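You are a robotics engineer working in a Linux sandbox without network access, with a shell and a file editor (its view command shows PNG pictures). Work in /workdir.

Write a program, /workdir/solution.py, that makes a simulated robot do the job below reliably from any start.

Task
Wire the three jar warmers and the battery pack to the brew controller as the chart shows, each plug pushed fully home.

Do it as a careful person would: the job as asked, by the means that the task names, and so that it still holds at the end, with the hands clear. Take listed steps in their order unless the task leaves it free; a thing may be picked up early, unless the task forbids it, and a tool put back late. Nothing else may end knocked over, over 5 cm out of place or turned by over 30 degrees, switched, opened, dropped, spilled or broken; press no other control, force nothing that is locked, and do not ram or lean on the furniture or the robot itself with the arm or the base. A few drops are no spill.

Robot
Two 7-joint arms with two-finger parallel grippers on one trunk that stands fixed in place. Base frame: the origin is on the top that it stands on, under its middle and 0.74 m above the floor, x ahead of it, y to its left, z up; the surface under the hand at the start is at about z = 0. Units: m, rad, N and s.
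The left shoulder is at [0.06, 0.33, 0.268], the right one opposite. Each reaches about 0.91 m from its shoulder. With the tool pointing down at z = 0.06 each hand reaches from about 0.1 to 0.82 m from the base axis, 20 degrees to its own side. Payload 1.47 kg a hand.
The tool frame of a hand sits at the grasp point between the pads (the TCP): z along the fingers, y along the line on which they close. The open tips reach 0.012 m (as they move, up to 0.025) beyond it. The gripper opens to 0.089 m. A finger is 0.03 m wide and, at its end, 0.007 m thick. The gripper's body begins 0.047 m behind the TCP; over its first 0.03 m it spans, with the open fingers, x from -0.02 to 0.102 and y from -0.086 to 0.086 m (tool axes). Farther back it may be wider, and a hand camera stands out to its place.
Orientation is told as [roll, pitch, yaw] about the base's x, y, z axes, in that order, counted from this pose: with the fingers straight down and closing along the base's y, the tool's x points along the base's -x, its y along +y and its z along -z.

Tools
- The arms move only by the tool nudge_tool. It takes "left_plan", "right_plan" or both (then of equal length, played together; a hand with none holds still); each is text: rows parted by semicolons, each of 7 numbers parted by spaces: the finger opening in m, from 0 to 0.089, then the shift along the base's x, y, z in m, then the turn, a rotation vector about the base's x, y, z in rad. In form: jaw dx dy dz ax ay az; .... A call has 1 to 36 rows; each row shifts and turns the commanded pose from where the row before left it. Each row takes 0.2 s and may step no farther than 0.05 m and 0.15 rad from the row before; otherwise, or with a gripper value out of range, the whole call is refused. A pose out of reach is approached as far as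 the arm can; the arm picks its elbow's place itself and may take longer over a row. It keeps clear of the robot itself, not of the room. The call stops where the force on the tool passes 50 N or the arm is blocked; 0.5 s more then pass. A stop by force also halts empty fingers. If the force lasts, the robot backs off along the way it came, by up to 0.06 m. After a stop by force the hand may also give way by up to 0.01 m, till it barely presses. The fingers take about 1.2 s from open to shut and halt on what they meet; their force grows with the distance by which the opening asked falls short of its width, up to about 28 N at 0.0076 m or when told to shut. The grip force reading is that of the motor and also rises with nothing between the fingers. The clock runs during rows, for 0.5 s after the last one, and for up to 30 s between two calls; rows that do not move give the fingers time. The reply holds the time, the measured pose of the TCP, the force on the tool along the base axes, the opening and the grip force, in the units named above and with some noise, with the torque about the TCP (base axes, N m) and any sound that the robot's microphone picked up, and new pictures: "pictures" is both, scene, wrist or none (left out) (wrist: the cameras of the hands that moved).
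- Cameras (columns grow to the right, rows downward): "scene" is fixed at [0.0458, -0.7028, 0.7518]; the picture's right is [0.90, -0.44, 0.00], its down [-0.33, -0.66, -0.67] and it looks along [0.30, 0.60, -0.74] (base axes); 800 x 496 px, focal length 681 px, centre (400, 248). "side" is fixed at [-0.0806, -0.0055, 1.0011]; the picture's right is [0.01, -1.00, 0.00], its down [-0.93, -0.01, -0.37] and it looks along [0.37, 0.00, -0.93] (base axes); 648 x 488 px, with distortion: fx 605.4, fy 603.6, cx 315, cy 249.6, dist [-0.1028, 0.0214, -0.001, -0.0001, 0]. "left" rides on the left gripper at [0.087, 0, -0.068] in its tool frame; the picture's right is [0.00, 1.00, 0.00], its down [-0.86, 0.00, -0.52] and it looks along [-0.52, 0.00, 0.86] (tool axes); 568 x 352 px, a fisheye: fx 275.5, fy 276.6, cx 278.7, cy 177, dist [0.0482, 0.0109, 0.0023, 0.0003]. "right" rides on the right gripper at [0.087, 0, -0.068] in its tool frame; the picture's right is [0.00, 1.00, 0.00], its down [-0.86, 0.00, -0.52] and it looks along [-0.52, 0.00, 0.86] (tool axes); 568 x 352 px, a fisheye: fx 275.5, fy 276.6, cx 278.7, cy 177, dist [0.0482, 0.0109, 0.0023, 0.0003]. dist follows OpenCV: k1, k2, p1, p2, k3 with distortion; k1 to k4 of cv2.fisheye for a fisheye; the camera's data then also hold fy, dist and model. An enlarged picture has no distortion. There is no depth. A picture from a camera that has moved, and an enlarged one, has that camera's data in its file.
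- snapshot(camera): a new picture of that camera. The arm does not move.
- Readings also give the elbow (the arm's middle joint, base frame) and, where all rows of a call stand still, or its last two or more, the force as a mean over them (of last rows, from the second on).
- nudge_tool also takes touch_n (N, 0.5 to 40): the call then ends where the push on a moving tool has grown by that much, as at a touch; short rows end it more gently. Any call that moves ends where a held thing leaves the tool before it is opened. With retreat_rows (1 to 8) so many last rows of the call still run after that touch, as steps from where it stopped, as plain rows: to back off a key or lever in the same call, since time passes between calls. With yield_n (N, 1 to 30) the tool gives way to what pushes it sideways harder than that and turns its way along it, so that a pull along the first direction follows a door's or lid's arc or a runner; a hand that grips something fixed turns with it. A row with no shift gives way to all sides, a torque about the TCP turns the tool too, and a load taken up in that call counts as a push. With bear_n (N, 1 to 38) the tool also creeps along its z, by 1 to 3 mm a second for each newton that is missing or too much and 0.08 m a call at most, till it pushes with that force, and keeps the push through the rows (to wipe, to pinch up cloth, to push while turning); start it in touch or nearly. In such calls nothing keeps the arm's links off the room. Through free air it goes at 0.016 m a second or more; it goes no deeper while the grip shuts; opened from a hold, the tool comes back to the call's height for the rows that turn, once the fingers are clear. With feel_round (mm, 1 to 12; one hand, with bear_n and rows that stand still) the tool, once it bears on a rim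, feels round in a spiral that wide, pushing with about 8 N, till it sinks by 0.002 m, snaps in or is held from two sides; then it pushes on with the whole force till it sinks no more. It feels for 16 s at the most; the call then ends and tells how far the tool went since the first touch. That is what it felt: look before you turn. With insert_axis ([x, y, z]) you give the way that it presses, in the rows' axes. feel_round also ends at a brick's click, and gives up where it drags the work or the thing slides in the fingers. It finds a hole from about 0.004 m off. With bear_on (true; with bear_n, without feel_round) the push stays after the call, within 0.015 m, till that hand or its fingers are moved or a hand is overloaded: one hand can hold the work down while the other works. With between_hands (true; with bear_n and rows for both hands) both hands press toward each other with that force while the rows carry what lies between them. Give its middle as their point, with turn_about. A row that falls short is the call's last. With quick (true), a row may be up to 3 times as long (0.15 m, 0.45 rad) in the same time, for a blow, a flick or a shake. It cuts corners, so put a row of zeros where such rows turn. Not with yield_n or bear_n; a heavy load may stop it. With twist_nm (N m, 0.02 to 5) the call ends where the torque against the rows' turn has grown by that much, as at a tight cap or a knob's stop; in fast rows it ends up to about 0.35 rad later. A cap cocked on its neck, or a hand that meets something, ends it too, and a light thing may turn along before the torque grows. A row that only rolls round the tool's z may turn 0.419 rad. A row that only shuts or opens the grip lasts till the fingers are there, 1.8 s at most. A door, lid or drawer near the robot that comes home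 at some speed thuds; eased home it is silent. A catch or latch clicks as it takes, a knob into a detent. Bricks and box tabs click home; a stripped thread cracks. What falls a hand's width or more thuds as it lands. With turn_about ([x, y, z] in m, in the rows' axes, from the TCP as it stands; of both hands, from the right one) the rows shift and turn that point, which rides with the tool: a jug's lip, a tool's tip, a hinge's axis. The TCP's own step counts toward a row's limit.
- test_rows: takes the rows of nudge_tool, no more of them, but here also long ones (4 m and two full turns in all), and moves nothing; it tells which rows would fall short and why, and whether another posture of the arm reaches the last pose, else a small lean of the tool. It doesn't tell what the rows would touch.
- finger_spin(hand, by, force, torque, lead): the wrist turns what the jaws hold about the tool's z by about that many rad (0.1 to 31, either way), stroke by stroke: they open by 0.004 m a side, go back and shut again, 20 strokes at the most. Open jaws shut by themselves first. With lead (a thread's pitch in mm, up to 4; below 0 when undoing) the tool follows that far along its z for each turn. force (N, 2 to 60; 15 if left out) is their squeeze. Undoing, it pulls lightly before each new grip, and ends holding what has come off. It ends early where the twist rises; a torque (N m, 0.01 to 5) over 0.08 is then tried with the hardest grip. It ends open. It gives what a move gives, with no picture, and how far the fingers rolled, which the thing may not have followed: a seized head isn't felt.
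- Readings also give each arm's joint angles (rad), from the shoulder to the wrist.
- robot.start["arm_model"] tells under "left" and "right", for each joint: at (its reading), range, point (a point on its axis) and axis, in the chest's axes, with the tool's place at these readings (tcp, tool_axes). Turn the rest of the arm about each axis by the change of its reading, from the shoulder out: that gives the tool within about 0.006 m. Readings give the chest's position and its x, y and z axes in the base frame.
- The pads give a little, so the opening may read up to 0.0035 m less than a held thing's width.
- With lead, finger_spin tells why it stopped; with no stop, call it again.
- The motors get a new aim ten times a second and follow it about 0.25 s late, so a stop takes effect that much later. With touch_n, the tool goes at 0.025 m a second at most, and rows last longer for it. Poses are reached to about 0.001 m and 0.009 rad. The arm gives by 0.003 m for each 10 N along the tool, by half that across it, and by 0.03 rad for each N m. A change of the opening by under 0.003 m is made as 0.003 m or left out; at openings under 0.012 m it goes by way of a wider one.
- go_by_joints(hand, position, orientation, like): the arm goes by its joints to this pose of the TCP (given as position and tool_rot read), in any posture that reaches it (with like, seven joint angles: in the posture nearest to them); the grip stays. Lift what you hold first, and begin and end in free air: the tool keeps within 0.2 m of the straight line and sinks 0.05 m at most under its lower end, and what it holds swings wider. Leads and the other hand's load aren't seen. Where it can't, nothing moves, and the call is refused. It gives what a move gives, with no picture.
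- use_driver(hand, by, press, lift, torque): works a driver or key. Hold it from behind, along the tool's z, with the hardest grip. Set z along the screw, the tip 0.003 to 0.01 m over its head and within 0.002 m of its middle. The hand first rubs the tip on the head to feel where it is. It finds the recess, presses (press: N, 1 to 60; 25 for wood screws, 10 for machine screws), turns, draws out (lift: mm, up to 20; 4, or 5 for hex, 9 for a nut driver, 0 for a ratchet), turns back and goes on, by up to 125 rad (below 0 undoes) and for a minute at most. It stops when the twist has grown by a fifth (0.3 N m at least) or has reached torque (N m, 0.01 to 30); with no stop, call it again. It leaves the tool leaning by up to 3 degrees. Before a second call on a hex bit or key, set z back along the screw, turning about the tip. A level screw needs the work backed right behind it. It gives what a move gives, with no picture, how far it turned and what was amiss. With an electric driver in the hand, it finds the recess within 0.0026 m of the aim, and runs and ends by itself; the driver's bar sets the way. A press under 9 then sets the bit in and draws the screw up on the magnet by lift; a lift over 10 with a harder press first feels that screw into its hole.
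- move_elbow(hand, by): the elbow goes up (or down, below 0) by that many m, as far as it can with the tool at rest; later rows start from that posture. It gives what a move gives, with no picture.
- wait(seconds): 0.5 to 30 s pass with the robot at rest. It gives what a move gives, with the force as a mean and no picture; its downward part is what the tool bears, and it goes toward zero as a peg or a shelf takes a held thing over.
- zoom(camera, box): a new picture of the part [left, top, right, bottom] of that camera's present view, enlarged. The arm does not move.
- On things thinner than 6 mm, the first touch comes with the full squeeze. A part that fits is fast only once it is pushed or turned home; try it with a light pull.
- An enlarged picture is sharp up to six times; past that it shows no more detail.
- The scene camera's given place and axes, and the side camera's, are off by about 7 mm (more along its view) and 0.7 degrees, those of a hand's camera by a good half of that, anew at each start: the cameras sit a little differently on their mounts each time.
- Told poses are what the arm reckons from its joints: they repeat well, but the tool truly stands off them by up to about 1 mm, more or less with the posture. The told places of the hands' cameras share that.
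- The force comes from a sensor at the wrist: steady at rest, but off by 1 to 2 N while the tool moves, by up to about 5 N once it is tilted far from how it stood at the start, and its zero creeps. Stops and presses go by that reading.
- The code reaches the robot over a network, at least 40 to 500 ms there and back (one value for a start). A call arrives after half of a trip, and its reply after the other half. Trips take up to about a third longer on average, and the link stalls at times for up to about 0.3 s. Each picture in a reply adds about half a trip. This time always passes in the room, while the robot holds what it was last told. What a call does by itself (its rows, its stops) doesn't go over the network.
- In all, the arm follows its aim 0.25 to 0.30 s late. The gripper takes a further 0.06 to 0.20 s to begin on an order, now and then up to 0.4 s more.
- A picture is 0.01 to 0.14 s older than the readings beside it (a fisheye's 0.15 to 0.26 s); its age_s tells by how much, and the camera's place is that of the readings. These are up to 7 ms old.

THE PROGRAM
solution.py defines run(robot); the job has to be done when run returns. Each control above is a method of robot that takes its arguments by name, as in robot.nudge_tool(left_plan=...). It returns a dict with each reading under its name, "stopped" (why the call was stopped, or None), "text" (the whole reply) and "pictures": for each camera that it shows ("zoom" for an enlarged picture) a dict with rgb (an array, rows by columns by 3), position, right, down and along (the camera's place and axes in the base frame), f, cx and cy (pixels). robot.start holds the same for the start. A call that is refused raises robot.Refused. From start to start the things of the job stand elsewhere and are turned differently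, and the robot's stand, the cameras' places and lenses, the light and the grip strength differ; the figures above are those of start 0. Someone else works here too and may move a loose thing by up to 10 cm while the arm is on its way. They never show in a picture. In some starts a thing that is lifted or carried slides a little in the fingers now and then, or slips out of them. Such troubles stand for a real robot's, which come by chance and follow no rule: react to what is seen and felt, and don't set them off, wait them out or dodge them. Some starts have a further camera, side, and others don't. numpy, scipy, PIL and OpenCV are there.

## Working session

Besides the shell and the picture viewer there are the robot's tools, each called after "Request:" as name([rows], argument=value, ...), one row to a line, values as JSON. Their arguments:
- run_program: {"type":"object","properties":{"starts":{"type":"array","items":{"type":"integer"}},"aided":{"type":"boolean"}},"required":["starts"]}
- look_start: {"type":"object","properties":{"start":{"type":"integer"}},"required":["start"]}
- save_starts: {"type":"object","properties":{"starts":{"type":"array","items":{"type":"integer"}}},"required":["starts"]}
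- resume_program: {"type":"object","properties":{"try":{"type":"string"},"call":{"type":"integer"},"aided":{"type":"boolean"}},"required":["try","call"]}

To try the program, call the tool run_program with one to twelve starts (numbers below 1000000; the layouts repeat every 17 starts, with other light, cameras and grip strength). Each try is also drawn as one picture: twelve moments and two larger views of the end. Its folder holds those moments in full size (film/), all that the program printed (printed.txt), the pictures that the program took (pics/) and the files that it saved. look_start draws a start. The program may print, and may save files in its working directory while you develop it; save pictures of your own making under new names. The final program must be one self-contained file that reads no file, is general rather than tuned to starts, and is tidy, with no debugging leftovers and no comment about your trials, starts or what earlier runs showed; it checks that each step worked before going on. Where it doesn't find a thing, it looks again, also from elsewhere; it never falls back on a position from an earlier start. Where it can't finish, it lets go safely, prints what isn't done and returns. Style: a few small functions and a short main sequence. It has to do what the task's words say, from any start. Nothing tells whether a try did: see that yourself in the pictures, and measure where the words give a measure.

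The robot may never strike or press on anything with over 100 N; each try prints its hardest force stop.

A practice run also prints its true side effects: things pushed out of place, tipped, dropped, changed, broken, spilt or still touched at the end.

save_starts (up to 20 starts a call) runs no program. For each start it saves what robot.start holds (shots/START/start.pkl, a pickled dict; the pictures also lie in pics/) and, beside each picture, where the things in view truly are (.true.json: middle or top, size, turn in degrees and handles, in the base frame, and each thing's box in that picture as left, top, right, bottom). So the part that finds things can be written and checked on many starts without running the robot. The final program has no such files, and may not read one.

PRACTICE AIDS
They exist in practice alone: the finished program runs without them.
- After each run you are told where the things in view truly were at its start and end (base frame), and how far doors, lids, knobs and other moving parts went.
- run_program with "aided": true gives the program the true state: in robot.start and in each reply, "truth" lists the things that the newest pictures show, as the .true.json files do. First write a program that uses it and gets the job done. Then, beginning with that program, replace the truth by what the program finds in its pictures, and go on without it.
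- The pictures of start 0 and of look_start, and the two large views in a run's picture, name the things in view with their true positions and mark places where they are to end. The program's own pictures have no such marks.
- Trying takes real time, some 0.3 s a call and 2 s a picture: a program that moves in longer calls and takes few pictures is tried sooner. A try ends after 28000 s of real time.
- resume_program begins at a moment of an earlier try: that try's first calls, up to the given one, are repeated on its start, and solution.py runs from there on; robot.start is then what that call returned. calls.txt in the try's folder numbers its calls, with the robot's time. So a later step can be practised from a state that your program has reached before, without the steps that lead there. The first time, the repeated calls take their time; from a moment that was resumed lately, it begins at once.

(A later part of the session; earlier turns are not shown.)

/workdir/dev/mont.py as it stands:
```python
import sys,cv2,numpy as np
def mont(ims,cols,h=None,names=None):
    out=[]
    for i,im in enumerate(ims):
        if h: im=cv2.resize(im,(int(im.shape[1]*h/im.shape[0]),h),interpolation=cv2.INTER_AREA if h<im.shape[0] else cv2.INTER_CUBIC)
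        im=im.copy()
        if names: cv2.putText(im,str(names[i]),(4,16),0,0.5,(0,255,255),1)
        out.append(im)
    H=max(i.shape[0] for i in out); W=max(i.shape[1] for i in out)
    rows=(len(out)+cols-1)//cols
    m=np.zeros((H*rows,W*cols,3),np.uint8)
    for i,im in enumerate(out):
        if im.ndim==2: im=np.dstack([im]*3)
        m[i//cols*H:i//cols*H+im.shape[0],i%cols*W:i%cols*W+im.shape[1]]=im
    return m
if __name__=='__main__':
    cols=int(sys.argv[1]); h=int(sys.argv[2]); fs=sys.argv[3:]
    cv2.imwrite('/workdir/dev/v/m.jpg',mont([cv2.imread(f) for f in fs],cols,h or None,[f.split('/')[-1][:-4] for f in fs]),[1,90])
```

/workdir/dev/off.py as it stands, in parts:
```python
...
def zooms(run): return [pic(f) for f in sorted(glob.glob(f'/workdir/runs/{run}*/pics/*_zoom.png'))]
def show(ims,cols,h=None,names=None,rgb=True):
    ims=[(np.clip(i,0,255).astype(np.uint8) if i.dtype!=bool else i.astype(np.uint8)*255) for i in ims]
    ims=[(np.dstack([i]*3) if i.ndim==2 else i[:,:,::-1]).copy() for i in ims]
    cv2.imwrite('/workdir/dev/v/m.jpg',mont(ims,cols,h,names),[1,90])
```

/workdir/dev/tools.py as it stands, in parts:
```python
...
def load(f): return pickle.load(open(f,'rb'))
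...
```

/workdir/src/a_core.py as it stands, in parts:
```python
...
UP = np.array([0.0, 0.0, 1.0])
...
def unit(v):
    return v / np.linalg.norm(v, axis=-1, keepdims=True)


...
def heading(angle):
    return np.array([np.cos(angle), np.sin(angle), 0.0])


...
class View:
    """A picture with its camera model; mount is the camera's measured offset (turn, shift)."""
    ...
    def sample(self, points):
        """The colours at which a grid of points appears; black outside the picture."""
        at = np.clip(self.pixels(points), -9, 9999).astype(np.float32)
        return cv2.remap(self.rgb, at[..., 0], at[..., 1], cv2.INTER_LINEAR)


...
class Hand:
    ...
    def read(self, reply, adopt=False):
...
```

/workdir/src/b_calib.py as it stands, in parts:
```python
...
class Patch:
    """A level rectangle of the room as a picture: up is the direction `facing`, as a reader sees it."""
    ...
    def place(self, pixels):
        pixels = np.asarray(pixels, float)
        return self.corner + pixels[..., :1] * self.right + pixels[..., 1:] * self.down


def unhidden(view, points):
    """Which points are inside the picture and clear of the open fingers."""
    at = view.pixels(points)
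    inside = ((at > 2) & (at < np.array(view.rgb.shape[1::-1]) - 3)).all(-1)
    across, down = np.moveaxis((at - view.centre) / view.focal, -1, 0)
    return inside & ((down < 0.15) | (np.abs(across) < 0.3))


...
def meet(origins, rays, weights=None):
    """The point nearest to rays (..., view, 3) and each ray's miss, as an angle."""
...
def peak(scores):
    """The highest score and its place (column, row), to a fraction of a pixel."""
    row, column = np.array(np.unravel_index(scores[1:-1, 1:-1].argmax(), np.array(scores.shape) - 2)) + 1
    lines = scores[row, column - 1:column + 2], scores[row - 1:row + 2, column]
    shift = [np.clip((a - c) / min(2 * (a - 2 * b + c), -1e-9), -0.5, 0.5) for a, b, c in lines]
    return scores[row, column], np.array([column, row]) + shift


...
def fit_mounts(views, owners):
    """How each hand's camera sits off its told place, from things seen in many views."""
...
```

```bash
cd /workdir && cat src/b_calib.py && cat dev/e4.py && cat dev/dbg.py && cat dev/off.py && cat dev/kin.py
```

```text
# ---------------------------------------------------------------- maps and calibration

class Patch:
    """A level rectangle of the room as a picture: up is the direction `facing`, as a reader sees it."""

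    def __init__(self, middle, facing, depth, width, step):
        self.step, self.shape = step, (int(depth / step), int(width / step))
        self.right, self.down = heading(facing - np.pi / 2) * step, -heading(facing) * step
        self.corner = middle - (self.right * (self.shape[1] - 1) + self.down * (self.shape[0] - 1)) / 2
        self.points = self.place(np.dstack(np.meshgrid(np.arange(self.shape[1]), np.arange(self.shape[0]))))

    def place(self, pixels):
        pixels = np.asarray(pixels, float)
        return self.corner + pixels[..., :1] * self.right + pixels[..., 1:] * self.down


def unhidden(view, points):
    """Which points are inside the picture and clear of the open fingers."""
    at = view.pixels(points)
    inside = ((at > 2) & (at < np.array(view.rgb.shape[1::-1]) - 3)).all(-1)
    across, down = np.moveaxis((at - view.centre) / view.focal, -1, 0)
    return inside & ((down < 0.15) | (np.abs(across) < 0.3))


def grey(rgb):
    return rgb.astype(np.float32).mean(-1)


def blur(image, sigma):
    return cv2.GaussianBlur(image.astype(np.float32), (0, 0), sigma)


def meet(origins, rays, weights=None):
    """The point nearest to rays (..., view, 3) and each ray's miss, as an angle."""
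    across = np.eye(3) - rays[..., :, None] * rays[..., None, :]
    if weights is not None:
        across = across * weights[..., None, None]
    point = np.linalg.solve(across.sum(-3) + 1e-9 * np.eye(3), (across @ origins[..., None]).sum(-3))[..., 0]
    return point, (across @ unit(point[..., None, :] - origins)[..., None])[..., 0]


def peak(scores):
    """The highest score and its place (column, row), to a fraction of a pixel."""
    row, column = np.array(np.unravel_index(scores[1:-1, 1:-1].argmax(), np.array(scores.shape) - 2)) + 1
    lines = scores[row, column - 1:column + 2], scores[row - 1:row + 2, column]
    shift = [np.clip((a - c) / min(2 * (a - 2 * b + c), -1e-9), -0.5, 0.5) for a, b, c in lines]
    return scores[row, column], np.array([column, row]) + shift


def track_corners(views, half=9, reach=18):
    """Pixels (corner, view, 2) of corners followed through the views, NaN where not found."""
    patch = Patch(np.array([0.29, -0.04, 0.025]), 0, 0.42, 0.8, 0.0008)
    maps = [blur(np.sqrt(grey(view.sample(patch.points))), 0.8) for view in views]
    tracks, wide = [], half + reach
    for source, origin in zip(maps, views):
        mask = cv2.erode(unhidden(origin, patch.points).astype(np.uint8), np.ones((2 * wide + 1,) * 2), borderValue=0)
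        for x, y in cv2.goodFeaturesToTrack(source, 70, 0.03, 12, mask=mask, blockSize=9)[:, 0].astype(int):
            mark = source[y - half:y + half + 1, x - half:x + half + 1]
            found = np.full((len(views), 2), np.nan)
            for k, view in enumerate(views):
                area = maps[k][y - wide:y + wide + 1, x - wide:x + wide + 1]
                score, at = peak(cv2.matchTemplate(area, mark, cv2.TM_CCOEFF_NORMED))
                point = patch.place(at + [x - reach, y - reach])
                if score > 0.88 and unhidden(view, point):
                    found[k] = view.pixels(point)
            if np.isfinite(found[:, 0]).sum() >= 3:
                tracks.append(found)
    return np.array(tracks)


def fit_mounts(views, owners):
    """How each hand's camera sits off its told place, from things seen in many views."""
    tracks = track_corners(views)
    seen = np.isfinite(tracks[..., 0]).astype(float)
    local = np.stack([view.rays(np.nan_to_num(tracks[:, k])) @ view.axes for k, view in enumerate(views)], 1)
    axes, origins = np.array([view.axes for view in views]), np.array([view.origin for view in views])

    def misses(mounts):
        each = mounts.reshape(-1, 6)[owners]
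        rays = np.einsum("vij,nvj->nvi", axes @ turn(each[:, :3]), local)
        return meet(origins + np.einsum("vij,vj->vi", axes, each[:, 3:]), rays, seen)[1]

    mounts = np.zeros(12)
    for tolerance in (0.006, 0.003, 0.002):
        mounts = least_squares(lambda m: np.append(misses(m)[seen > 0], m * 0.05), mounts,
                               loss="cauchy", f_scale=tolerance / 3, x_scale=0.005).x
        for _ in range(3):
            miss = np.linalg.norm(misses(mounts), axis=2)
            seen[(miss > tolerance) & (miss == miss.max(1, keepdims=True))] = 0
        seen[seen.sum(1) < 3] = 0
    if min(seen[:, owners == k].sum() for k in (0, 1)) < 100:
        raise Trouble("too few marks were seen to calibrate the hand cameras")
    return mounts.reshape(-1, 6)
def run(robot):
    L,R=Hand(robot,'left'),Hand(robot,'right')
    def both(eye,target,yaw):
        move([(h,*camera_over(np.array(eye)*[1,h.side,1],np.array(target)*[1,h.side,1],yaw*h.side),None) for h in (L,R)])
    both([0.26,0.27,0.42],[0.35,0.27,0],0)
    for h in (L,R): h.look()
    for h,o in ((L,R),(R,L)):
        s=h.side
        move([(o,[0.35,-0.3*s,0.32],[0,0,0],None),(h,*camera_over(np.array([0.30,-0.04+0.06*s,0.40]),[0.32,-0.04,0],0),None)])
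        h.look()
        h.go(*camera_over(np.array([0.16,-0.04+0.05*s,0.33]),[0.33,-0.04,0],0.0)); h.look()
        if s==1:
            h.go(*camera_over(np.array([0.28,-0.03,0.34]),[0.6,-0.03,0.22],0.0)); h.look(); h.look([0.57,-0.03,0.14],0.4)
    both([0.33,0.22,0.42],[0.33,0.17,0],np.pi/2)
    for h in (L,R): h.look()
    for h,o in ((L,R),(R,L)):
        s=h.side
        move([(o,[0.33,-0.33*s,0.32],None,None),(h,*camera_over(np.array([0.31,-0.04+0.16*s,0.34]),[0.32,-0.04,0],s*np.pi/2),None)]); h.look()


# ======== development wrapper (not part of the final program)
import pickle as _pk, time as _time
class _Log:
    def __init__(s, robot):
        s._r=robot; s.start=robot.start; s.Refused=robot.Refused; s.n=0; s.t=0; s.last=robot.start
    def __getattr__(s, name):
        fn=getattr(s._r,name)
        def call(**kw):
            s.n+=1; t0=_time.time()
            rep=fn(**kw)
            if 't' in rep: s.t=rep['t']; s.last=rep
            if name in('zoom','snapshot'): print(f'  [{s.n}] {name} {kw.get("camera")}'); 
            elif 'left_position' in rep:
                o={k:v for k,v in kw.items() if not k.endswith('_plan')}
                txt=''
                for h in('left','right'):
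                    if h+'_plan' in kw or kw.get('hand')==h:
                        txt+=f" {h[0].upper()} p{rep[h+'_position']} r{rep[h+'_tool_rot']} f{rep[h+'_contact_force']} w{rep[h+'_gripper_width']}/{rep[h+'_finger_force']} q{[round(v,2) for v in rep[h+'_joint angles']]}"
                extra=[l for l in rep['text'].split('\n') if not l.startswith(('t:','left_','right_','chest','left joints','right joints'))]
                print(f'  [{s.n}] t={s.t} {name}{txt} {o or ""} {extra or ""}')
            else: print(f'  [{s.n}] {name}: {rep["text"][:400]}')
            if 'truth' in rep: s.truth=rep['truth']
            return rep
        return call
_run=run
def run(robot):
    np.set_printoptions(precision=4,suppress=True,linewidth=200)
    return _run(_Log(robot))
import sys,glob,json,os,time,pickle
sys.path.insert(0,'/workdir/dev')
from mont import mont
for f in sorted(glob.glob('/workdir/src/*.py')): exec(compile(open(f).read(),f,'exec'))
np.set_printoptions(precision=4,suppress=True,linewidth=200)
def pic(f):
    f=f.replace('.png','').replace('.json','')
    d=json.load(open(f+'.json')); d={k:(np.array(v) if isinstance(v,list) else v) for k,v in d.items()}
    d['rgb']=cv2.imread(f+'.png')[:,:,::-1].copy(); return d
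def zooms(run): return [pic(f) for f in sorted(glob.glob(f'/workdir/runs/{run}*/pics/*_zoom.png'))]
def show(ims,cols,h=None,names=None,rgb=True):
    ims=[(np.clip(i,0,255).astype(np.uint8) if i.dtype!=bool else i.astype(np.uint8)*255) for i in ims]
    ims=[(np.dstack([i]*3) if i.ndim==2 else i[:,:,::-1]).copy() for i in ims]
    cv2.imwrite('/workdir/dev/v/m.jpg',mont(ims,cols,h,names),[1,90])
from tools import *
st=load('/workdir/shots/0/start.pkl')
class Kin:
    def __init__(s,side):
        m=st['arm_model'][side]; s.at=np.array(m['at']); s.lim=np.array(m['range']); s.pt=np.array(m['point'])+[0,0,0.268]
        s.ax=np.array(m['axis']); s.ax/=np.linalg.norm(s.ax,axis=1,keepdims=True)
        s.tcp=np.array(m['tcp'])+[0,0,0.268]; s.R0=Rot.from_matrix(np.array(m['tool_axes']).T).as_matrix()
    def fk(s,q):
        R=np.eye(3); t=np.zeros(3); P=[];A=[]
        Qs=Rot.from_rotvec(s.ax*(q-s.at)[:,None]).as_matrix()
        for i in range(7):
            P.append(R@s.pt[i]+t); A.append(R@s.ax[i])
            Q=Qs[i]; t=t+R@(s.pt[i]-Q@s.pt[i]); R=R@Q
        return R@s.tcp+t,R@s.R0,np.array(P),np.array(A)
    def ik(s,p,R,q,n=60):
        q=q.copy()
        for _ in range(n):
            p1,R1,P,A=s.fk(q)
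            e=np.r_[p-p1,0.3*Rot.from_matrix(R@R1.T).as_rotvec()]
            if np.linalg.norm(e)<2e-4: return q,True
            J=np.r_[np.cross(A,p1-P).T,0.3*A.T]
            dq=J.T@np.linalg.solve(J@J.T+1e-4*np.eye(6),e)
            q=np.clip(q+dq*min(1,0.4/np.abs(dq).max()),s.lim[:,0],s.lim[:,1])
        return q,False
def frame(d,u,a):
    d=np.array(d,float);u=np.array(u,float)
    x=d*np.sin(a)+u*np.cos(a); z=d*np.cos(a)-u*np.sin(a)
    return np.c_[x,np.cross(z,x),z]
def up(az,a=30): return frame([0,0,-1],[np.cos(np.radians(az)),np.sin(np.radians(az)),0],np.radians(a))
```

View /workdir/start0/pics/000_scene.png

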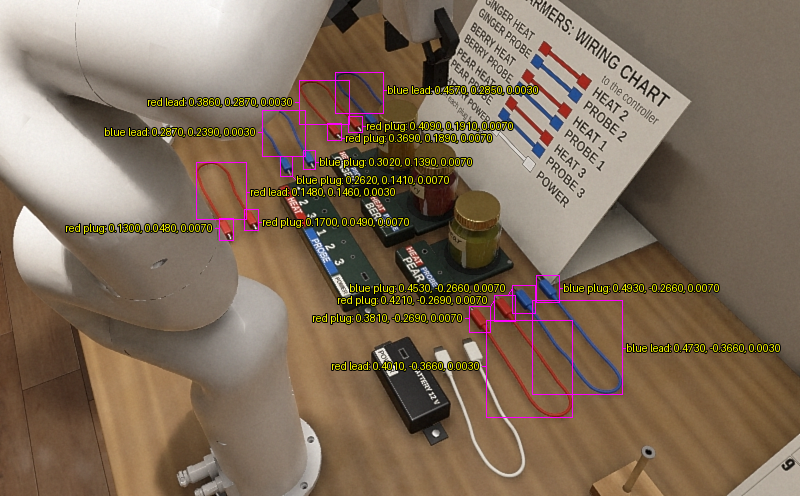

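```bash
cd /workdir && cat dev/mont.py && cat > /tmp/a.py <<'E'
exec(open('/workdir/dev/off.py').read())
z=zooms('007_start18')
print([p['rgb'].shape for p in z], z[0].keys())
show([p['rgb'] for p in z],4,400,[str(i) for i in range(12)])
E
python /tmp/a.py
```

```text
import sys,cv2,numpy as np
def mont(ims,cols,h=None,names=None):
    out=[]
    for i,im in enumerate(ims):
        if h: im=cv2.resize(im,(int(im.shape[1]*h/im.shape[0]),h),interpolation=cv2.INTER_AREA if h<im.shape[0] else cv2.INTER_CUBIC)
        im=im.copy()
        if names: cv2.putText(im,str(names[i]),(4,16),0,0.5,(0,255,255),1)
        out.append(im)
    H=max(i.shape[0] for i in out); W=max(i.shape[1] for i in out)
    rows=(len(out)+cols-1)//cols
    m=np.zeros((H*rows,W*cols,3),np.uint8)
    for i,im in enumerate(out):
        if im.ndim==2: im=np.dstack([im]*3)
        m[i//cols*H:i//cols*H+im.shape[0],i%cols*W:i%cols*W+im.shape[1]]=im
    return m
if __name__=='__main__':
    cols=int(sys.argv[1]); h=int(sys.argv[2]); fs=sys.argv[3:]
    cv2.imwrite('/workdir/dev/v/m.jpg',mont([cv2.imread(f) for f in fs],cols,h or None,[f.split('/')[-1][:-4] for f in fs]),[1,90])
[(568, 568, 3), (568, 568, 3), (568, 568, 3), (568, 568, 3), (568, 568, 3), (568, 568, 3), (568, 568, 3), (568, 568, 3), (568, 568, 3), (568, 568, 3), (568, 568, 3), (568, 568, 3)] dict_keys(['position', 'right', 'down', 'along', 'f', 'cx', 'cy', 'age_s', 'rgb'])
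```

View /workdir/dev/v/m.jpg

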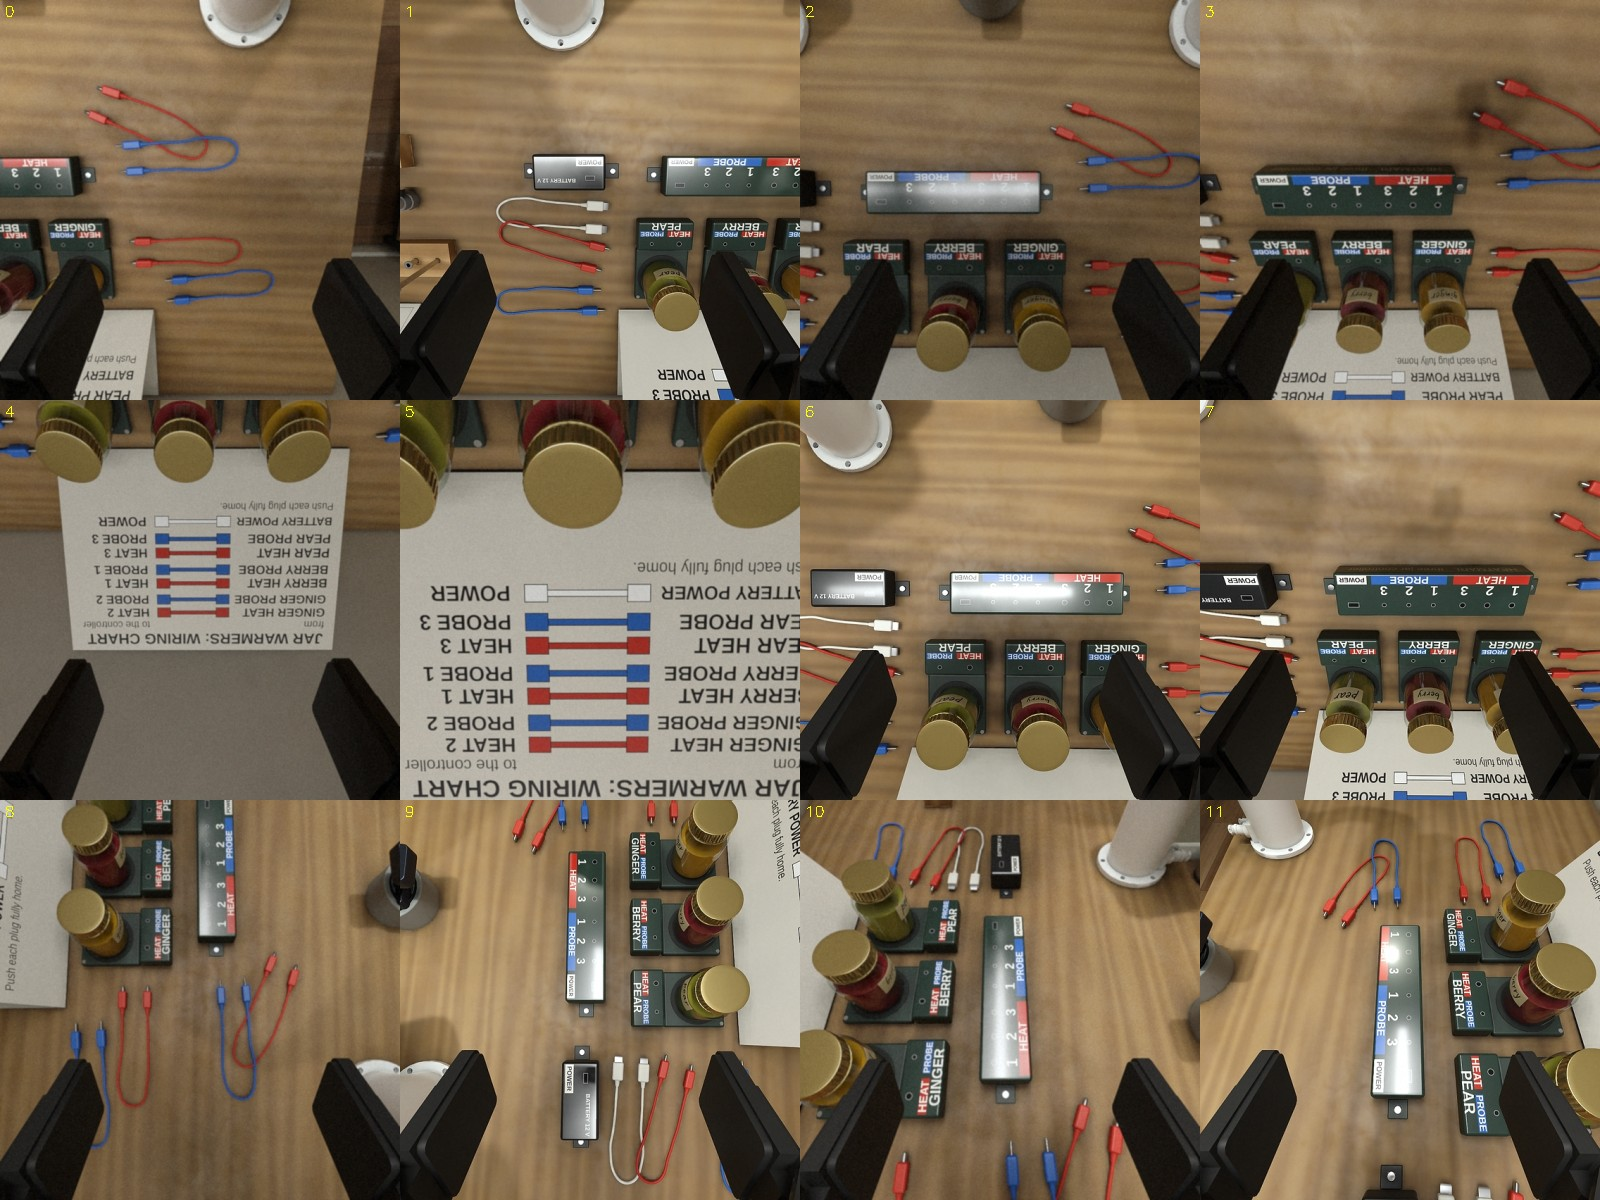

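```bash
cd /workdir && ls runs/007_start18 && cat runs/007_start18/printed.txt | head -20; cat > /tmp/a.py <<'E'
exec(open('/workdir/dev/off.py').read())
own=np.array([0,1,0,0,0,0,1,1,0,1,0,1])
out={}
for s in range(18,30):
    z=zooms(f'007_start{s}')
    t=time.time()
    def fit(idx):
        return fit_mounts([View(z[i]) for i in idx],own[idx])
    m=fit([0,1,2,3,6,7,8,9,10,11])
    m2=fit([0,1,3,7,8,9,10,11])
    print(s,round(time.time()-t,1),(m*1000).round(1).tolist(),'\n       ',((m2-m)*1000).round(1).tolist())
    out[s]=m
pickle.dump(out,open('/workdir/dev/mounts7.pkl','wb'))
E
python /tmp/a.py
```

```text
calls.txt
film
film.png
pics
printed.txt
solution.py
18 3.1 [[-3.0, 1.8, 0.7, -3.7, -0.5, 11.4], [2.3, -3.5, -3.2, 0.1, 1.3, 7.2]] 
        [[1.0, -1.6, 0.9, 0.4, 0.4, 0.5], [-0.3, 0.1, 0.2, -0.1, -0.1, -0.1]]
19 4.1 [[-4.6, 2.2, -4.8, -5.0, 4.2, -2.3], [5.2, 3.2, -8.2, 3.7, 1.4, -1.2]] 
        [[-2.5, 3.2, 0.0, -1.7, -1.1, -0.7], [0.7, -0.2, 0.6, 0.1, 0.4, 0.2]]
20 3.9 [[-4.8, -2.1, 4.8, 2.8, -1.2, -1.4], [8.2, -2.2, -0.0, -3.7, 5.3, 0.1]] 
        [[-0.8, 1.4, 0.2, -0.5, -0.3, -0.6], [-0.5, 0.3, -0.8, -0.2, -0.1, -0.4]]
21 3.5 [[4.3, -5.2, -0.4, 3.2, 3.0, 7.5], [3.0, 1.3, -1.3, -8.6, 1.2, -1.2]] 
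        [[-1.5, 0.1, 0.6, 0.0, -0.6, -0.8], [-2.0, 0.8, -1.3, -0.4, -0.6, -0.7]]
22 5.1 [[-3.7, 4.1, 8.1, -3.3, -1.6, 1.4], [1.0, -11.0, -1.4, 0.3, -1.7, -3.2]] 
        [[-5.0, 10.1, 0.7, -4.3, -1.4, -2.4], [0.7, 0.6, 0.2, -0.3, 0.2, -0.0]]
23 4.4 [[8.7, 7.9, -5.1, 0.3, 0.8, -2.0], [7.7, 3.1, -7.8, 1.3, 5.5, 0.1]] 
        [[2.1, 0.7, -0.1, -0.0, 0.8, -0.9], [2.1, -1.3, 0.3, 0.2, 0.7, -1.5]]
24 3.8 [[5.9, -5.9, -5.0, 0.1, 1.1, 3.8], [-0.4, 1.4, 3.5, -1.8, -5.9, -4.2]] 
        [[-0.1, 1.1, 1.3, -0.7, -0.3, -0.4], [-1.4, 0.9, -0.9, -0.6, -0.4, -0.2]]
25 4.0 [[-10.6, 2.5, -11.3, 0.4, 3.4, 0.5], [0.2, 9.6, -8.3, -3.2, 3.4, 8.4]] 
        [[0.8, -0.9, 0.5, 0.3, 0.3, -0.2], [-0.9, -0.2, -0.6, -0.1, -0.3, -0.5]]
26 3.3 [[-0.8, 4.7, 0.7, -0.1, -1.9, 5.3], [-2.3, -1.0, -4.3, -3.8, 3.9, -4.1]] 
        [[-0.2, -1.2, 0.9, 0.2, -0.1, -0.4], [-0.4, -0.1, -0.1, -0.1, -0.1, -0.0]]
27 4.8 [[-2.2, -10.6, 5.6, 4.0, 0.9, 0.5], [-3.3, 0.9, 2.1, -1.7, 1.5, 4.9]] 
        [[-1.7, 11.1, 2.5, -5.7, -0.1, -0.2], [1.5, -0.4, 1.8, 0.3, 0.4, 0.6]]
28 3.7 [[-1.9, 3.8, -6.2, -6.5, 7.2, -5.0], [1.5, -3.4, -2.0, -1.1, 1.9, 2.5]] 
        [[-2.7, 4.1, 0.3, -1.7, -1.4, -1.4], [-1.1, 1.7, -1.4, -0.9, -0.3, -0.2]]
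29 3.6 [[3.6, 3.6, -7.7, 0.8, 1.3, 0.1], [-2.2, -0.2, -7.9, 0.4, -0.6, -8.0]] 
        [[0.4, 0.2, -0.3, -0.1, 0.1, 0.2], [-0.8, -0.6, 0.6, 0.2, -0.3, -0.2]]
```

```bash
cd /workdir && cat > /tmp/a.py <<'E'
exec(open('/workdir/dev/off.py').read())
own=np.array([0,1,0,0,0,0,1,1,0,1,0,1])
M=pickle.load(open('/workdir/dev/mounts7.pkl','rb'))
ims=[]
for s in range(18,30):
    z=zooms(f'007_start{s}')
    v=[View(p,M[s][o]) for p,o in zip(z,own)]
    P=Patch(np.array([0.31,-0.08,0.03]),0,0.30,0.56,0.001)
    ims.append(v[7].sample(P.points))
show(ims,3,None,list(range(18,30)))
E
python /tmp/a.py
```

```text
(no output)
```

View /workdir/dev/v/m.jpg

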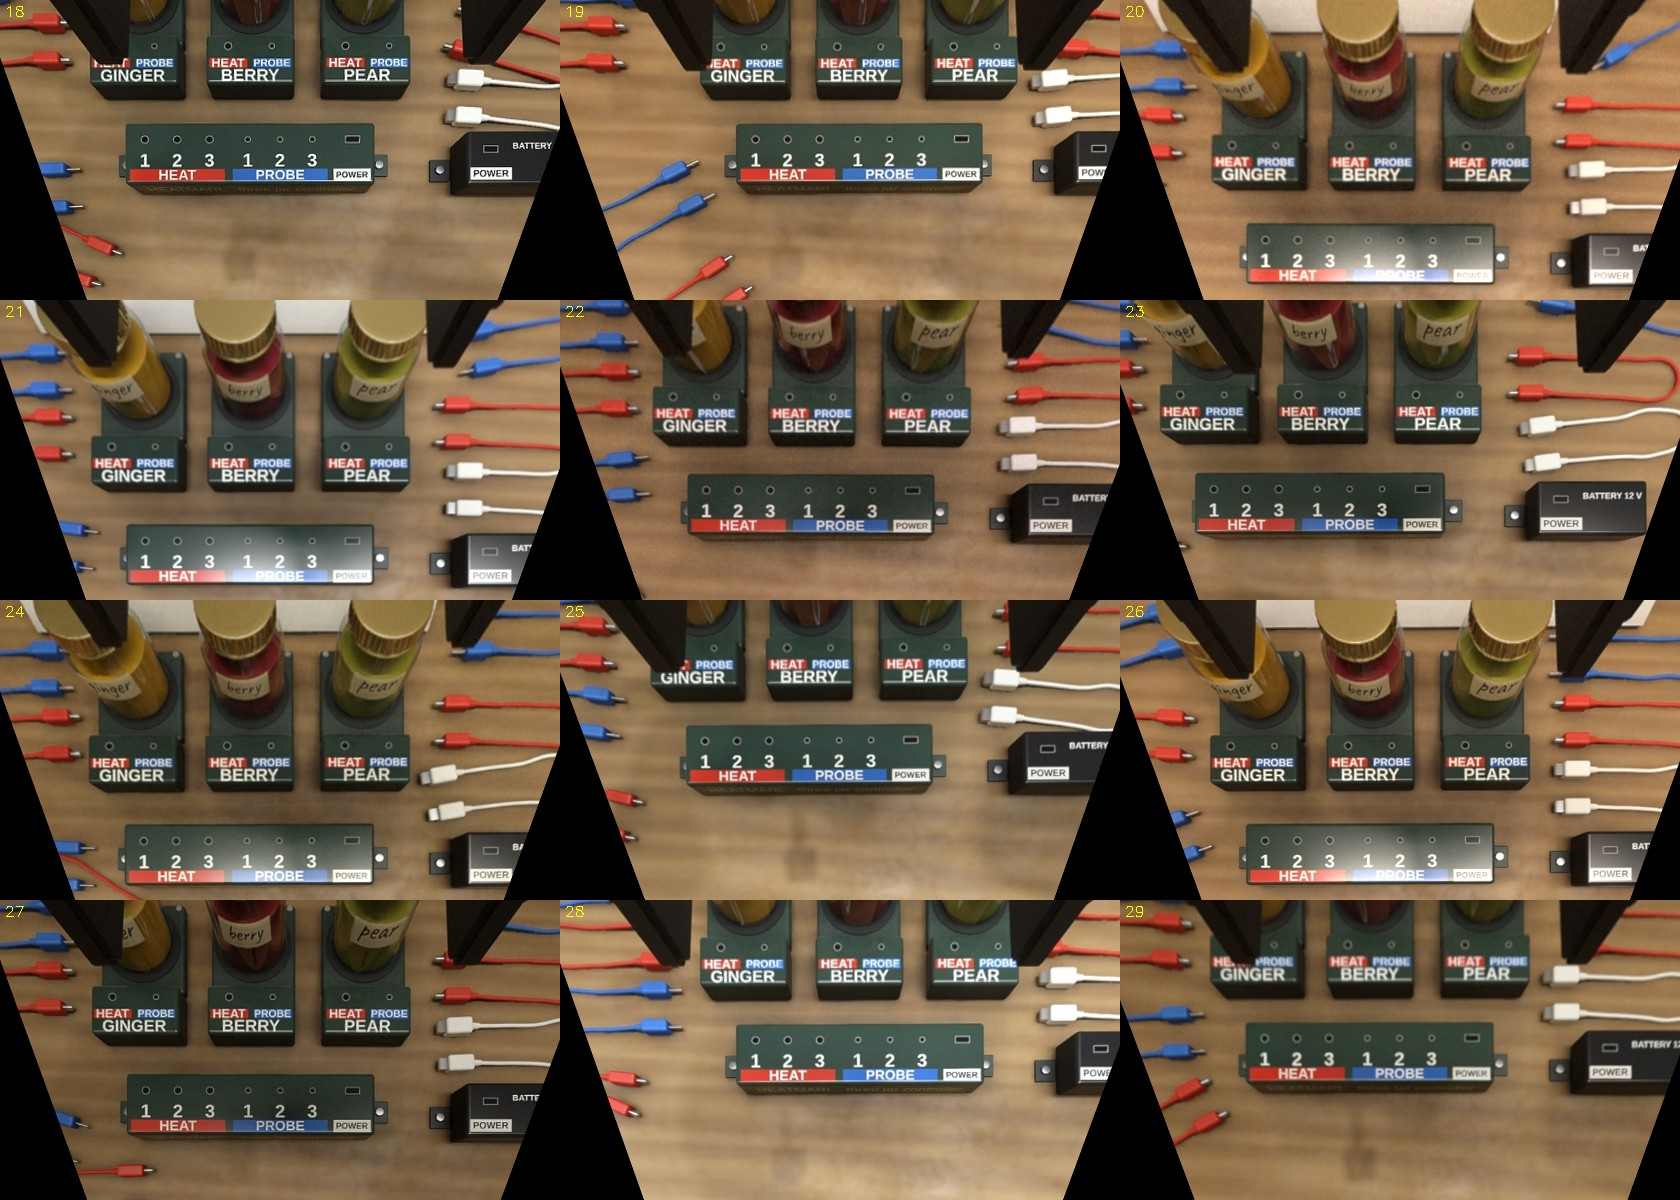

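```bash
cd /workdir && cat > /tmp/a.py <<'E'
exec(open('/workdir/dev/off.py').read())
own=np.array([0,1,0,0,0,0,1,1,0,1,0,1])
M=pickle.load(open('/workdir/dev/mounts7.pkl','rb'))
def composite(views,points,share=0.4):
    maps=np.array([v.sample(points) for v in views]).astype(np.float32)
    bright=np.array([np.where(unhidden(v,points),m.sum(-1),np.inf) for v,m in zip(views,maps)])
    order=np.argsort(bright,0)
    n=np.isfinite(bright).sum(0)
    k=np.take_along_axis(order,(n*share).astype(int)[None],0)
    return np.take_along_axis(maps,k[...,None],0)[0]*(n>0)[...,None]
ims=[]
for s in (18,20,22,24,27,28):
    z=zooms(f'007_start{s}')
    v=[View(p,M[s][o]) for i,(p,o) in enumerate(zip(z,own)) if i not in(4,5)]
    P=Patch(np.array([0.31,-0.10,0.03]),0,0.30,0.64,0.0008)
    t=time.time();ims.append(composite(v,P.points)); print(time.time()-t)
show(ims,2,None)
E
python /tmp/a.py
```

```text
0.6066510677337646
0.469512939453125
0.5086314678192139
0.5243885517120361
0.4998331069946289
0.5238029956817627
```

View /workdir/dev/v/m.jpg

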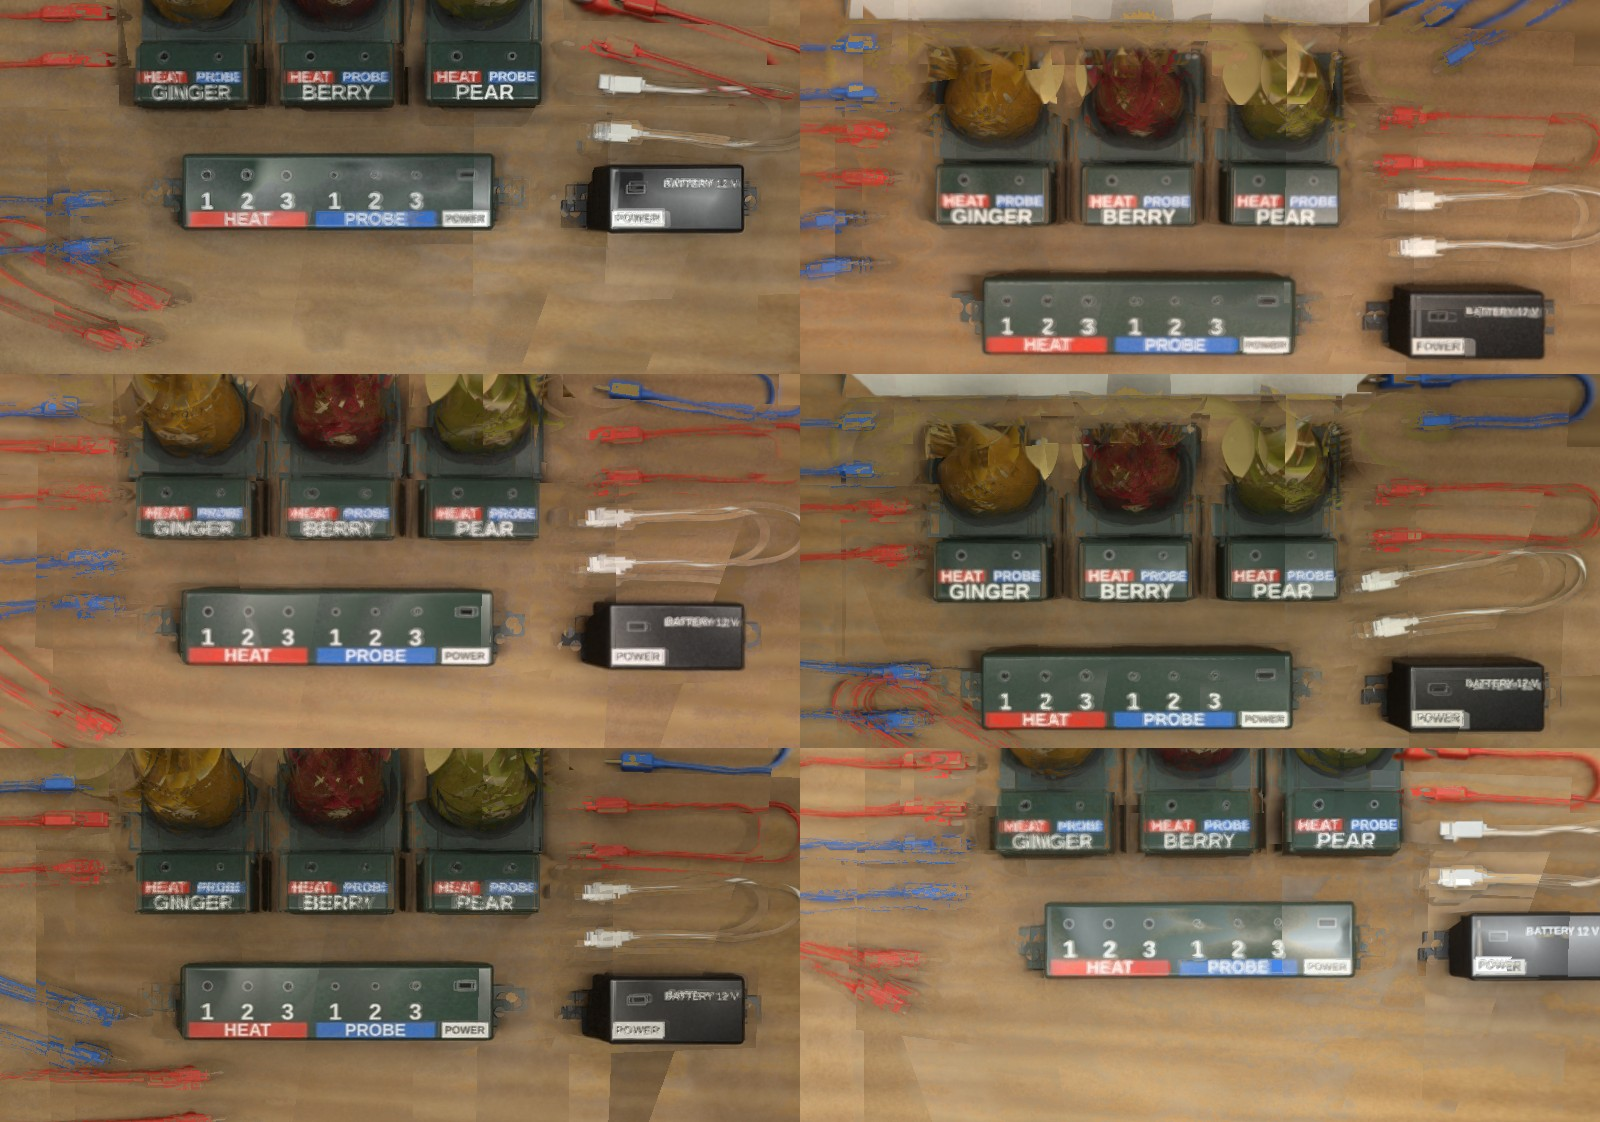

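```bash
cd /workdir && cat > src/c_devices.py <<'E'


# ---------------------------------------------------------------- devices

PAINT = dict(red=(190, 75, 65), blue=(85, 115, 190), white=(190, 190, 180), text=(125, 130, 125))


@dataclass
class Face:
    """A device's top in mm, x to the right and y to the back: labels (paint, x, y, width, depth), sockets."""
    height: float
    outline: tuple
    labels: tuple
    sockets: dict

    def painted(self, facing, step):
        """The face as it looks in a map whose middle is the face's origin."""
        reach = np.abs(self.outline).reshape(2, 2).max(1) / 1000
        spread = Patch(np.zeros(3), facing, 2 * reach[1], 2 * reach[0], step).points * 1000
        x, y = -spread[..., 1], spread[..., 0]
        image = np.full((*x.shape, 3), 55.0, np.float32)
        for paint, across, back, width, depth in self.labels:
            inside = np.minimum(width / 2 - abs(x - across), depth / 2 - abs(y - back))
            image += (PAINT[paint] - image) * np.clip(inside / step / 1000 + 0.5, 0, 1)[..., None]
        left, right, front, back = self.outline
        return image, ((x > left) & (x < right) & (y > front) & (y < back)).astype(np.float32)


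CONTROLLER = Face(0.032, (-101, 143, -7, 49),
                  (("red", -51, 0, 94, 12), ("blue", 51, 0, 94, 12), ("white", 123, 0, 37.5, 12)),
                  {("red", 1): (-83, 35.2), ("red", 2): (-51, 35.2), ("red", 3): (-19, 35.2),
                   ("blue", 1): (19, 35.2), ("blue", 2): (51, 35.2), ("blue", 3): (83, 35.2), "white": (123, 35.2)})
WARMER = Face(0.028, (-43, 43, -19, 25),
              (("red", -22, 0, 38, 9.5), ("blue", 22, 0, 38, 9.5), ("text", 0, -12.7, 56, 11.5)),
              {"red": (-22, 16.7), "blue": (22, 16.7)})
BATTERY = Face(0.036, (-22, 81, -9, 41), (("white", 0, 0, 41, 13), ("text", 52, 27, 58, 6)), {"white": (0, 23.8)})


@dataclass
class Device:
    face: Face
    origin: np.ndarray
    facing: float

    def spot(self, right, back):
        return self.origin + (heading(self.facing - np.pi / 2) * right + heading(self.facing) * back) / 1000

    def socket(self, key):
        return self.spot(*self.face.sockets[key])


def composite(views, points):
    """One map from many views: at each point a colour of middling brightness, so that glare drops out."""
    maps = np.array([view.sample(points) for view in views], np.float32)
    bright = np.where([unhidden(view, points) for view in views], maps.sum(-1), np.inf)
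    rank = (np.isfinite(bright).sum(0) * 0.4).astype(int)
    choice = np.take_along_axis(np.argsort(bright, 0), rank[None], 0)
    return np.take_along_axis(maps, choice[..., None], 0)[0]


def likeness(image, face, facing, step):
    """For each pixel of a map, how well the face fits with its origin there."""
    model, mask = face.painted(facing, step)
    rows, columns = mask.shape
    padded = cv2.copyMakeBorder(image.astype(np.float32), rows // 2, rows // 2, columns // 2, columns // 2, 1)
    scores = cv2.matchTemplate(padded, model, cv2.TM_CCOEFF_NORMED, mask=mask)
    return np.nan_to_num(scores, posinf=0, neginf=0)[:image.shape[0], :image.shape[1]]


def refine(device, views):
    """Fit the device in each view and let the lines of sight meet."""
    for _ in range(2):
        sights = []
        for view in views:
            patch = Patch(device.origin, device.facing, 0.13, 0.33, 0.0005)
            corners = np.array([device.spot(x, y) for x in device.face.outline[:2] for y in device.face.outline[2:]])
            model, mask = device.face.painted(0, patch.step)
            (top, left), slack = (np.array(patch.shape) - mask.shape) // 2, 14
            area = view.sample(patch.points[top - slack:-top + slack, left - slack:-left + slack])
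            score, at = peak(np.nan_to_num(cv2.matchTemplate(area.astype(np.float32), model, cv2.TM_CCOEFF_NORMED, mask=mask)))
            if score > 0.55 and unhidden(view, corners).all():
                point = patch.place(at + [left - slack, top - slack] + (np.array(mask.shape[::-1]) - 1) / 2)
                sights.append((view.origin, unit(point - view.origin), score))
        origins, rays, scores = map(np.array, zip(*sights))
        device.origin, miss = meet(origins, rays, scores ** 4)
    device.note = (len(sights), np.linalg.norm(miss, axis=1).max(), scores.min(), scores.max())
    return device


def find_devices(views):
    """The controller, the three warmers and the battery pack."""
    patch = Patch(np.array([0.33, -0.05, 0.031]), 0, 0.42, 0.86, 0.0015)
    image = composite(views, patch.points)
    facings, devices = np.radians(np.arange(-12, 13, 2)), []
    free = np.ones(patch.shape, bool)
    for face, count in ((CONTROLLER, 1), (WARMER, 3), (BATTERY, 1)):
        scores = np.array([likeness(image, face, -facing, patch.step) for facing in facings])
        for _ in range(count):
            k, row, column = np.unravel_index((scores * free).argmax(), scores.shape)
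            device = Device(face, patch.points[row, column] * [1, 1, 0] + UP * face.height, facings[k])
            device.score = scores[k, row, column]
            offset = (patch.points - device.origin) * 1000
            x, y = offset @ heading(device.facing - np.pi / 2), offset @ heading(device.facing)
            left, right, front, back = face.outline
            free &= ~((x > left - 30) & (x < right + 30) & (y > front - 20) & (y < back + 20))
            device.next = (scores * free).max()
            devices.append(refine(device, views))
    return devices
E
cat > /tmp/a.py <<'E'
exec(open('/workdir/dev/off.py').read())
own=np.array([0,1,0,0,0,0,1,1,0,1,0,1])
M=pickle.load(open('/workdir/dev/mounts7.pkl','rb'))
D={}
for s in range(18,30):
    z=zooms(f'007_start{s}')
    v=[View(p,M[s][o]) for i,(p,o) in enumerate(zip(z,own)) if i not in(4,5)]
    t=time.time(); ds=find_devices(v); print(s,round(time.time()-t,1))
    for d in ds: print('   ',(d.origin*1000).round(1),round(np.degrees(d.facing)),round(float(d.score),2),round(float(d.next),2),np.array(d.note))
    D[s]=[(d.origin,d.facing) for d in ds]
pickle.dump(D,open('/workdir/dev/dev7.pkl','wb'))
E
python /tmp/a.py
```

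```text
18 9.1
    [284.  -28.9  32.1] 0 0.7 0.54 [2.     0.     0.7165 0.7351]
    [398.7  67.5  27.1] 0 0.78 0.78 [5.     0.0004 0.6616 0.76  ]
    [398.9 -49.7  27.7] 0 0.78 0.75 [8.     0.001  0.6745 0.8007]
    [ 399.3 -168.3   27.4] 0 0.75 0.57 [3.     0.0003 0.6691 0.7699]
    [ 302.5 -142.4   16.2] 0 0.79 0.74 [1.     0.     0.5596 0.5596]
19 8.9
    [284.4 -78.8  30.9] 0 0.63 0.53 [3.     0.0007 0.6033 0.7372]
    [398.6  18.3  26.3] 0 0.8 0.8 [5.     0.0005 0.7113 0.7843]
    [398.9 -98.6  26.7] 0 0.8 0.75 [5.     0.0007 0.7144 0.8148]
    [ 399.  -216.5   26.6] 0 0.75 0.57 [3.     0.0003 0.7043 0.783 ]
    [ 119.6 -335.6   23.2] -4 0.72 0.71 [2.     0.0005 0.6156 0.6259]
20 9.0
    [184.5 -29.5  32.9] 0 0.77 0.55 [5.     0.0002 0.5801 0.7487]
    [299.1 -50.6  28.8] 0 0.81 0.8 [9.     0.0007 0.6392 0.7991]
    [299.3  66.8  28.9] 0 0.8 0.76 [8.     0.0007 0.5778 0.7741]
    [ 298.8 -169.1   29.4] 0 0.76 0.57 [7.     0.0012 0.5541 0.7789]
    [ 184.9 -287.3   37.4] 0 0.88 0.78 [3.     0.0008 0.5905 0.9071]
21 9.2
    [183.9 -28.8  32.9] 0 0.77 0.55 [5.     0.0002 0.5801 0.744 ]
    [298.1  67.   28.3] 0 0.8 0.8 [7.     0.0007 0.6126 0.7653]
    [298.  -49.9  28.3] 0 0.8 0.75 [8.     0.0005 0.594  0.7947]
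    [ 298.  -168.2   28.6] 0 0.75 0.57 [7.     0.0007 0.5601 0.7666]
    [ 184.2 -287.    35.6] 0 0.89 0.75 [3.     0.0008 0.5829 0.9057]
22 8.7
    [234.3 -29.1  28.2] 0 0.75 0.56 [3.     0.0005 0.6515 0.7475]
    [349.3 -50.5  26.3] 0 0.81 0.81 [9.     0.0017 0.7682 0.7826]
    [349.8  66.8  26.3] 0 0.81 0.79 [8.     0.002  0.7186 0.7719]
    [ 348.9 -168.9   26.5] 0 0.79 0.56 [7.     0.001  0.7219 0.7642]
    [ 234.2 -289.2   33.2] 0 0.88 0.76 [3.     0.0004 0.6682 0.8996]/workdir/src/b_calib.py:48: RuntimeWarning: overflow encountered in scalar multiply
  shift = [np.clip((a - c) / min(2 * (a - 2 * b + c), -1e-9), -0.5, 0.5) for a, b, c in lines]
Traceback (most recent call last):
  File "/tmp/a.py", line 8, in <module>
    t=time.time(); ds=find_devices(v); print(s,round(time.time()-t,1))
                      ~~~~~~~~~~~~^^^
  File "/workdir/src/c_devices.py", line 107, in find_devices
    devices.append(refine(device, views))
                   ~~~~~~^^^^^^^^^^^^^^^
  File "/workdir/src/c_devices.py", line 84, in refine
    origins, rays, scores = map(np.array, zip(*sights))
    ^^^^^^^^^^^^^^^^^^^^^
ValueError: not enough values to unpack (expected 3, got 0)
```

```bash
cd /workdir && cat > /tmp/a.py <<'E'
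exec(open('/workdir/dev/off.py').read())
own=np.array([0,1,0,0,0,0,1,1,0,1,0,1])
M=pickle.load(open('/workdir/dev/mounts7.pkl','rb'))
ims=[]
s=21
z=zooms(f'007_start{s}')
v=[View(p,M[s][o]) for i,(p,o) in enumerate(zip(z,own))]
for mid,vs,w in (([0.184,-0.05,0.0325],(3,10,11),0.27),([0.298,-0.05,0.0283],(3,7,10),0.27),([0.20,-0.31,0.036],(1,9,10),0.27)):
    P=Patch(np.array(mid)+[0.015,0,0],0,0.09,w,0.0005)
    for k in vs: ims.append(v[k].sample(P.points))
show(ims,3,None)
E
python /tmp/a.py
```

```text
(no output)
```

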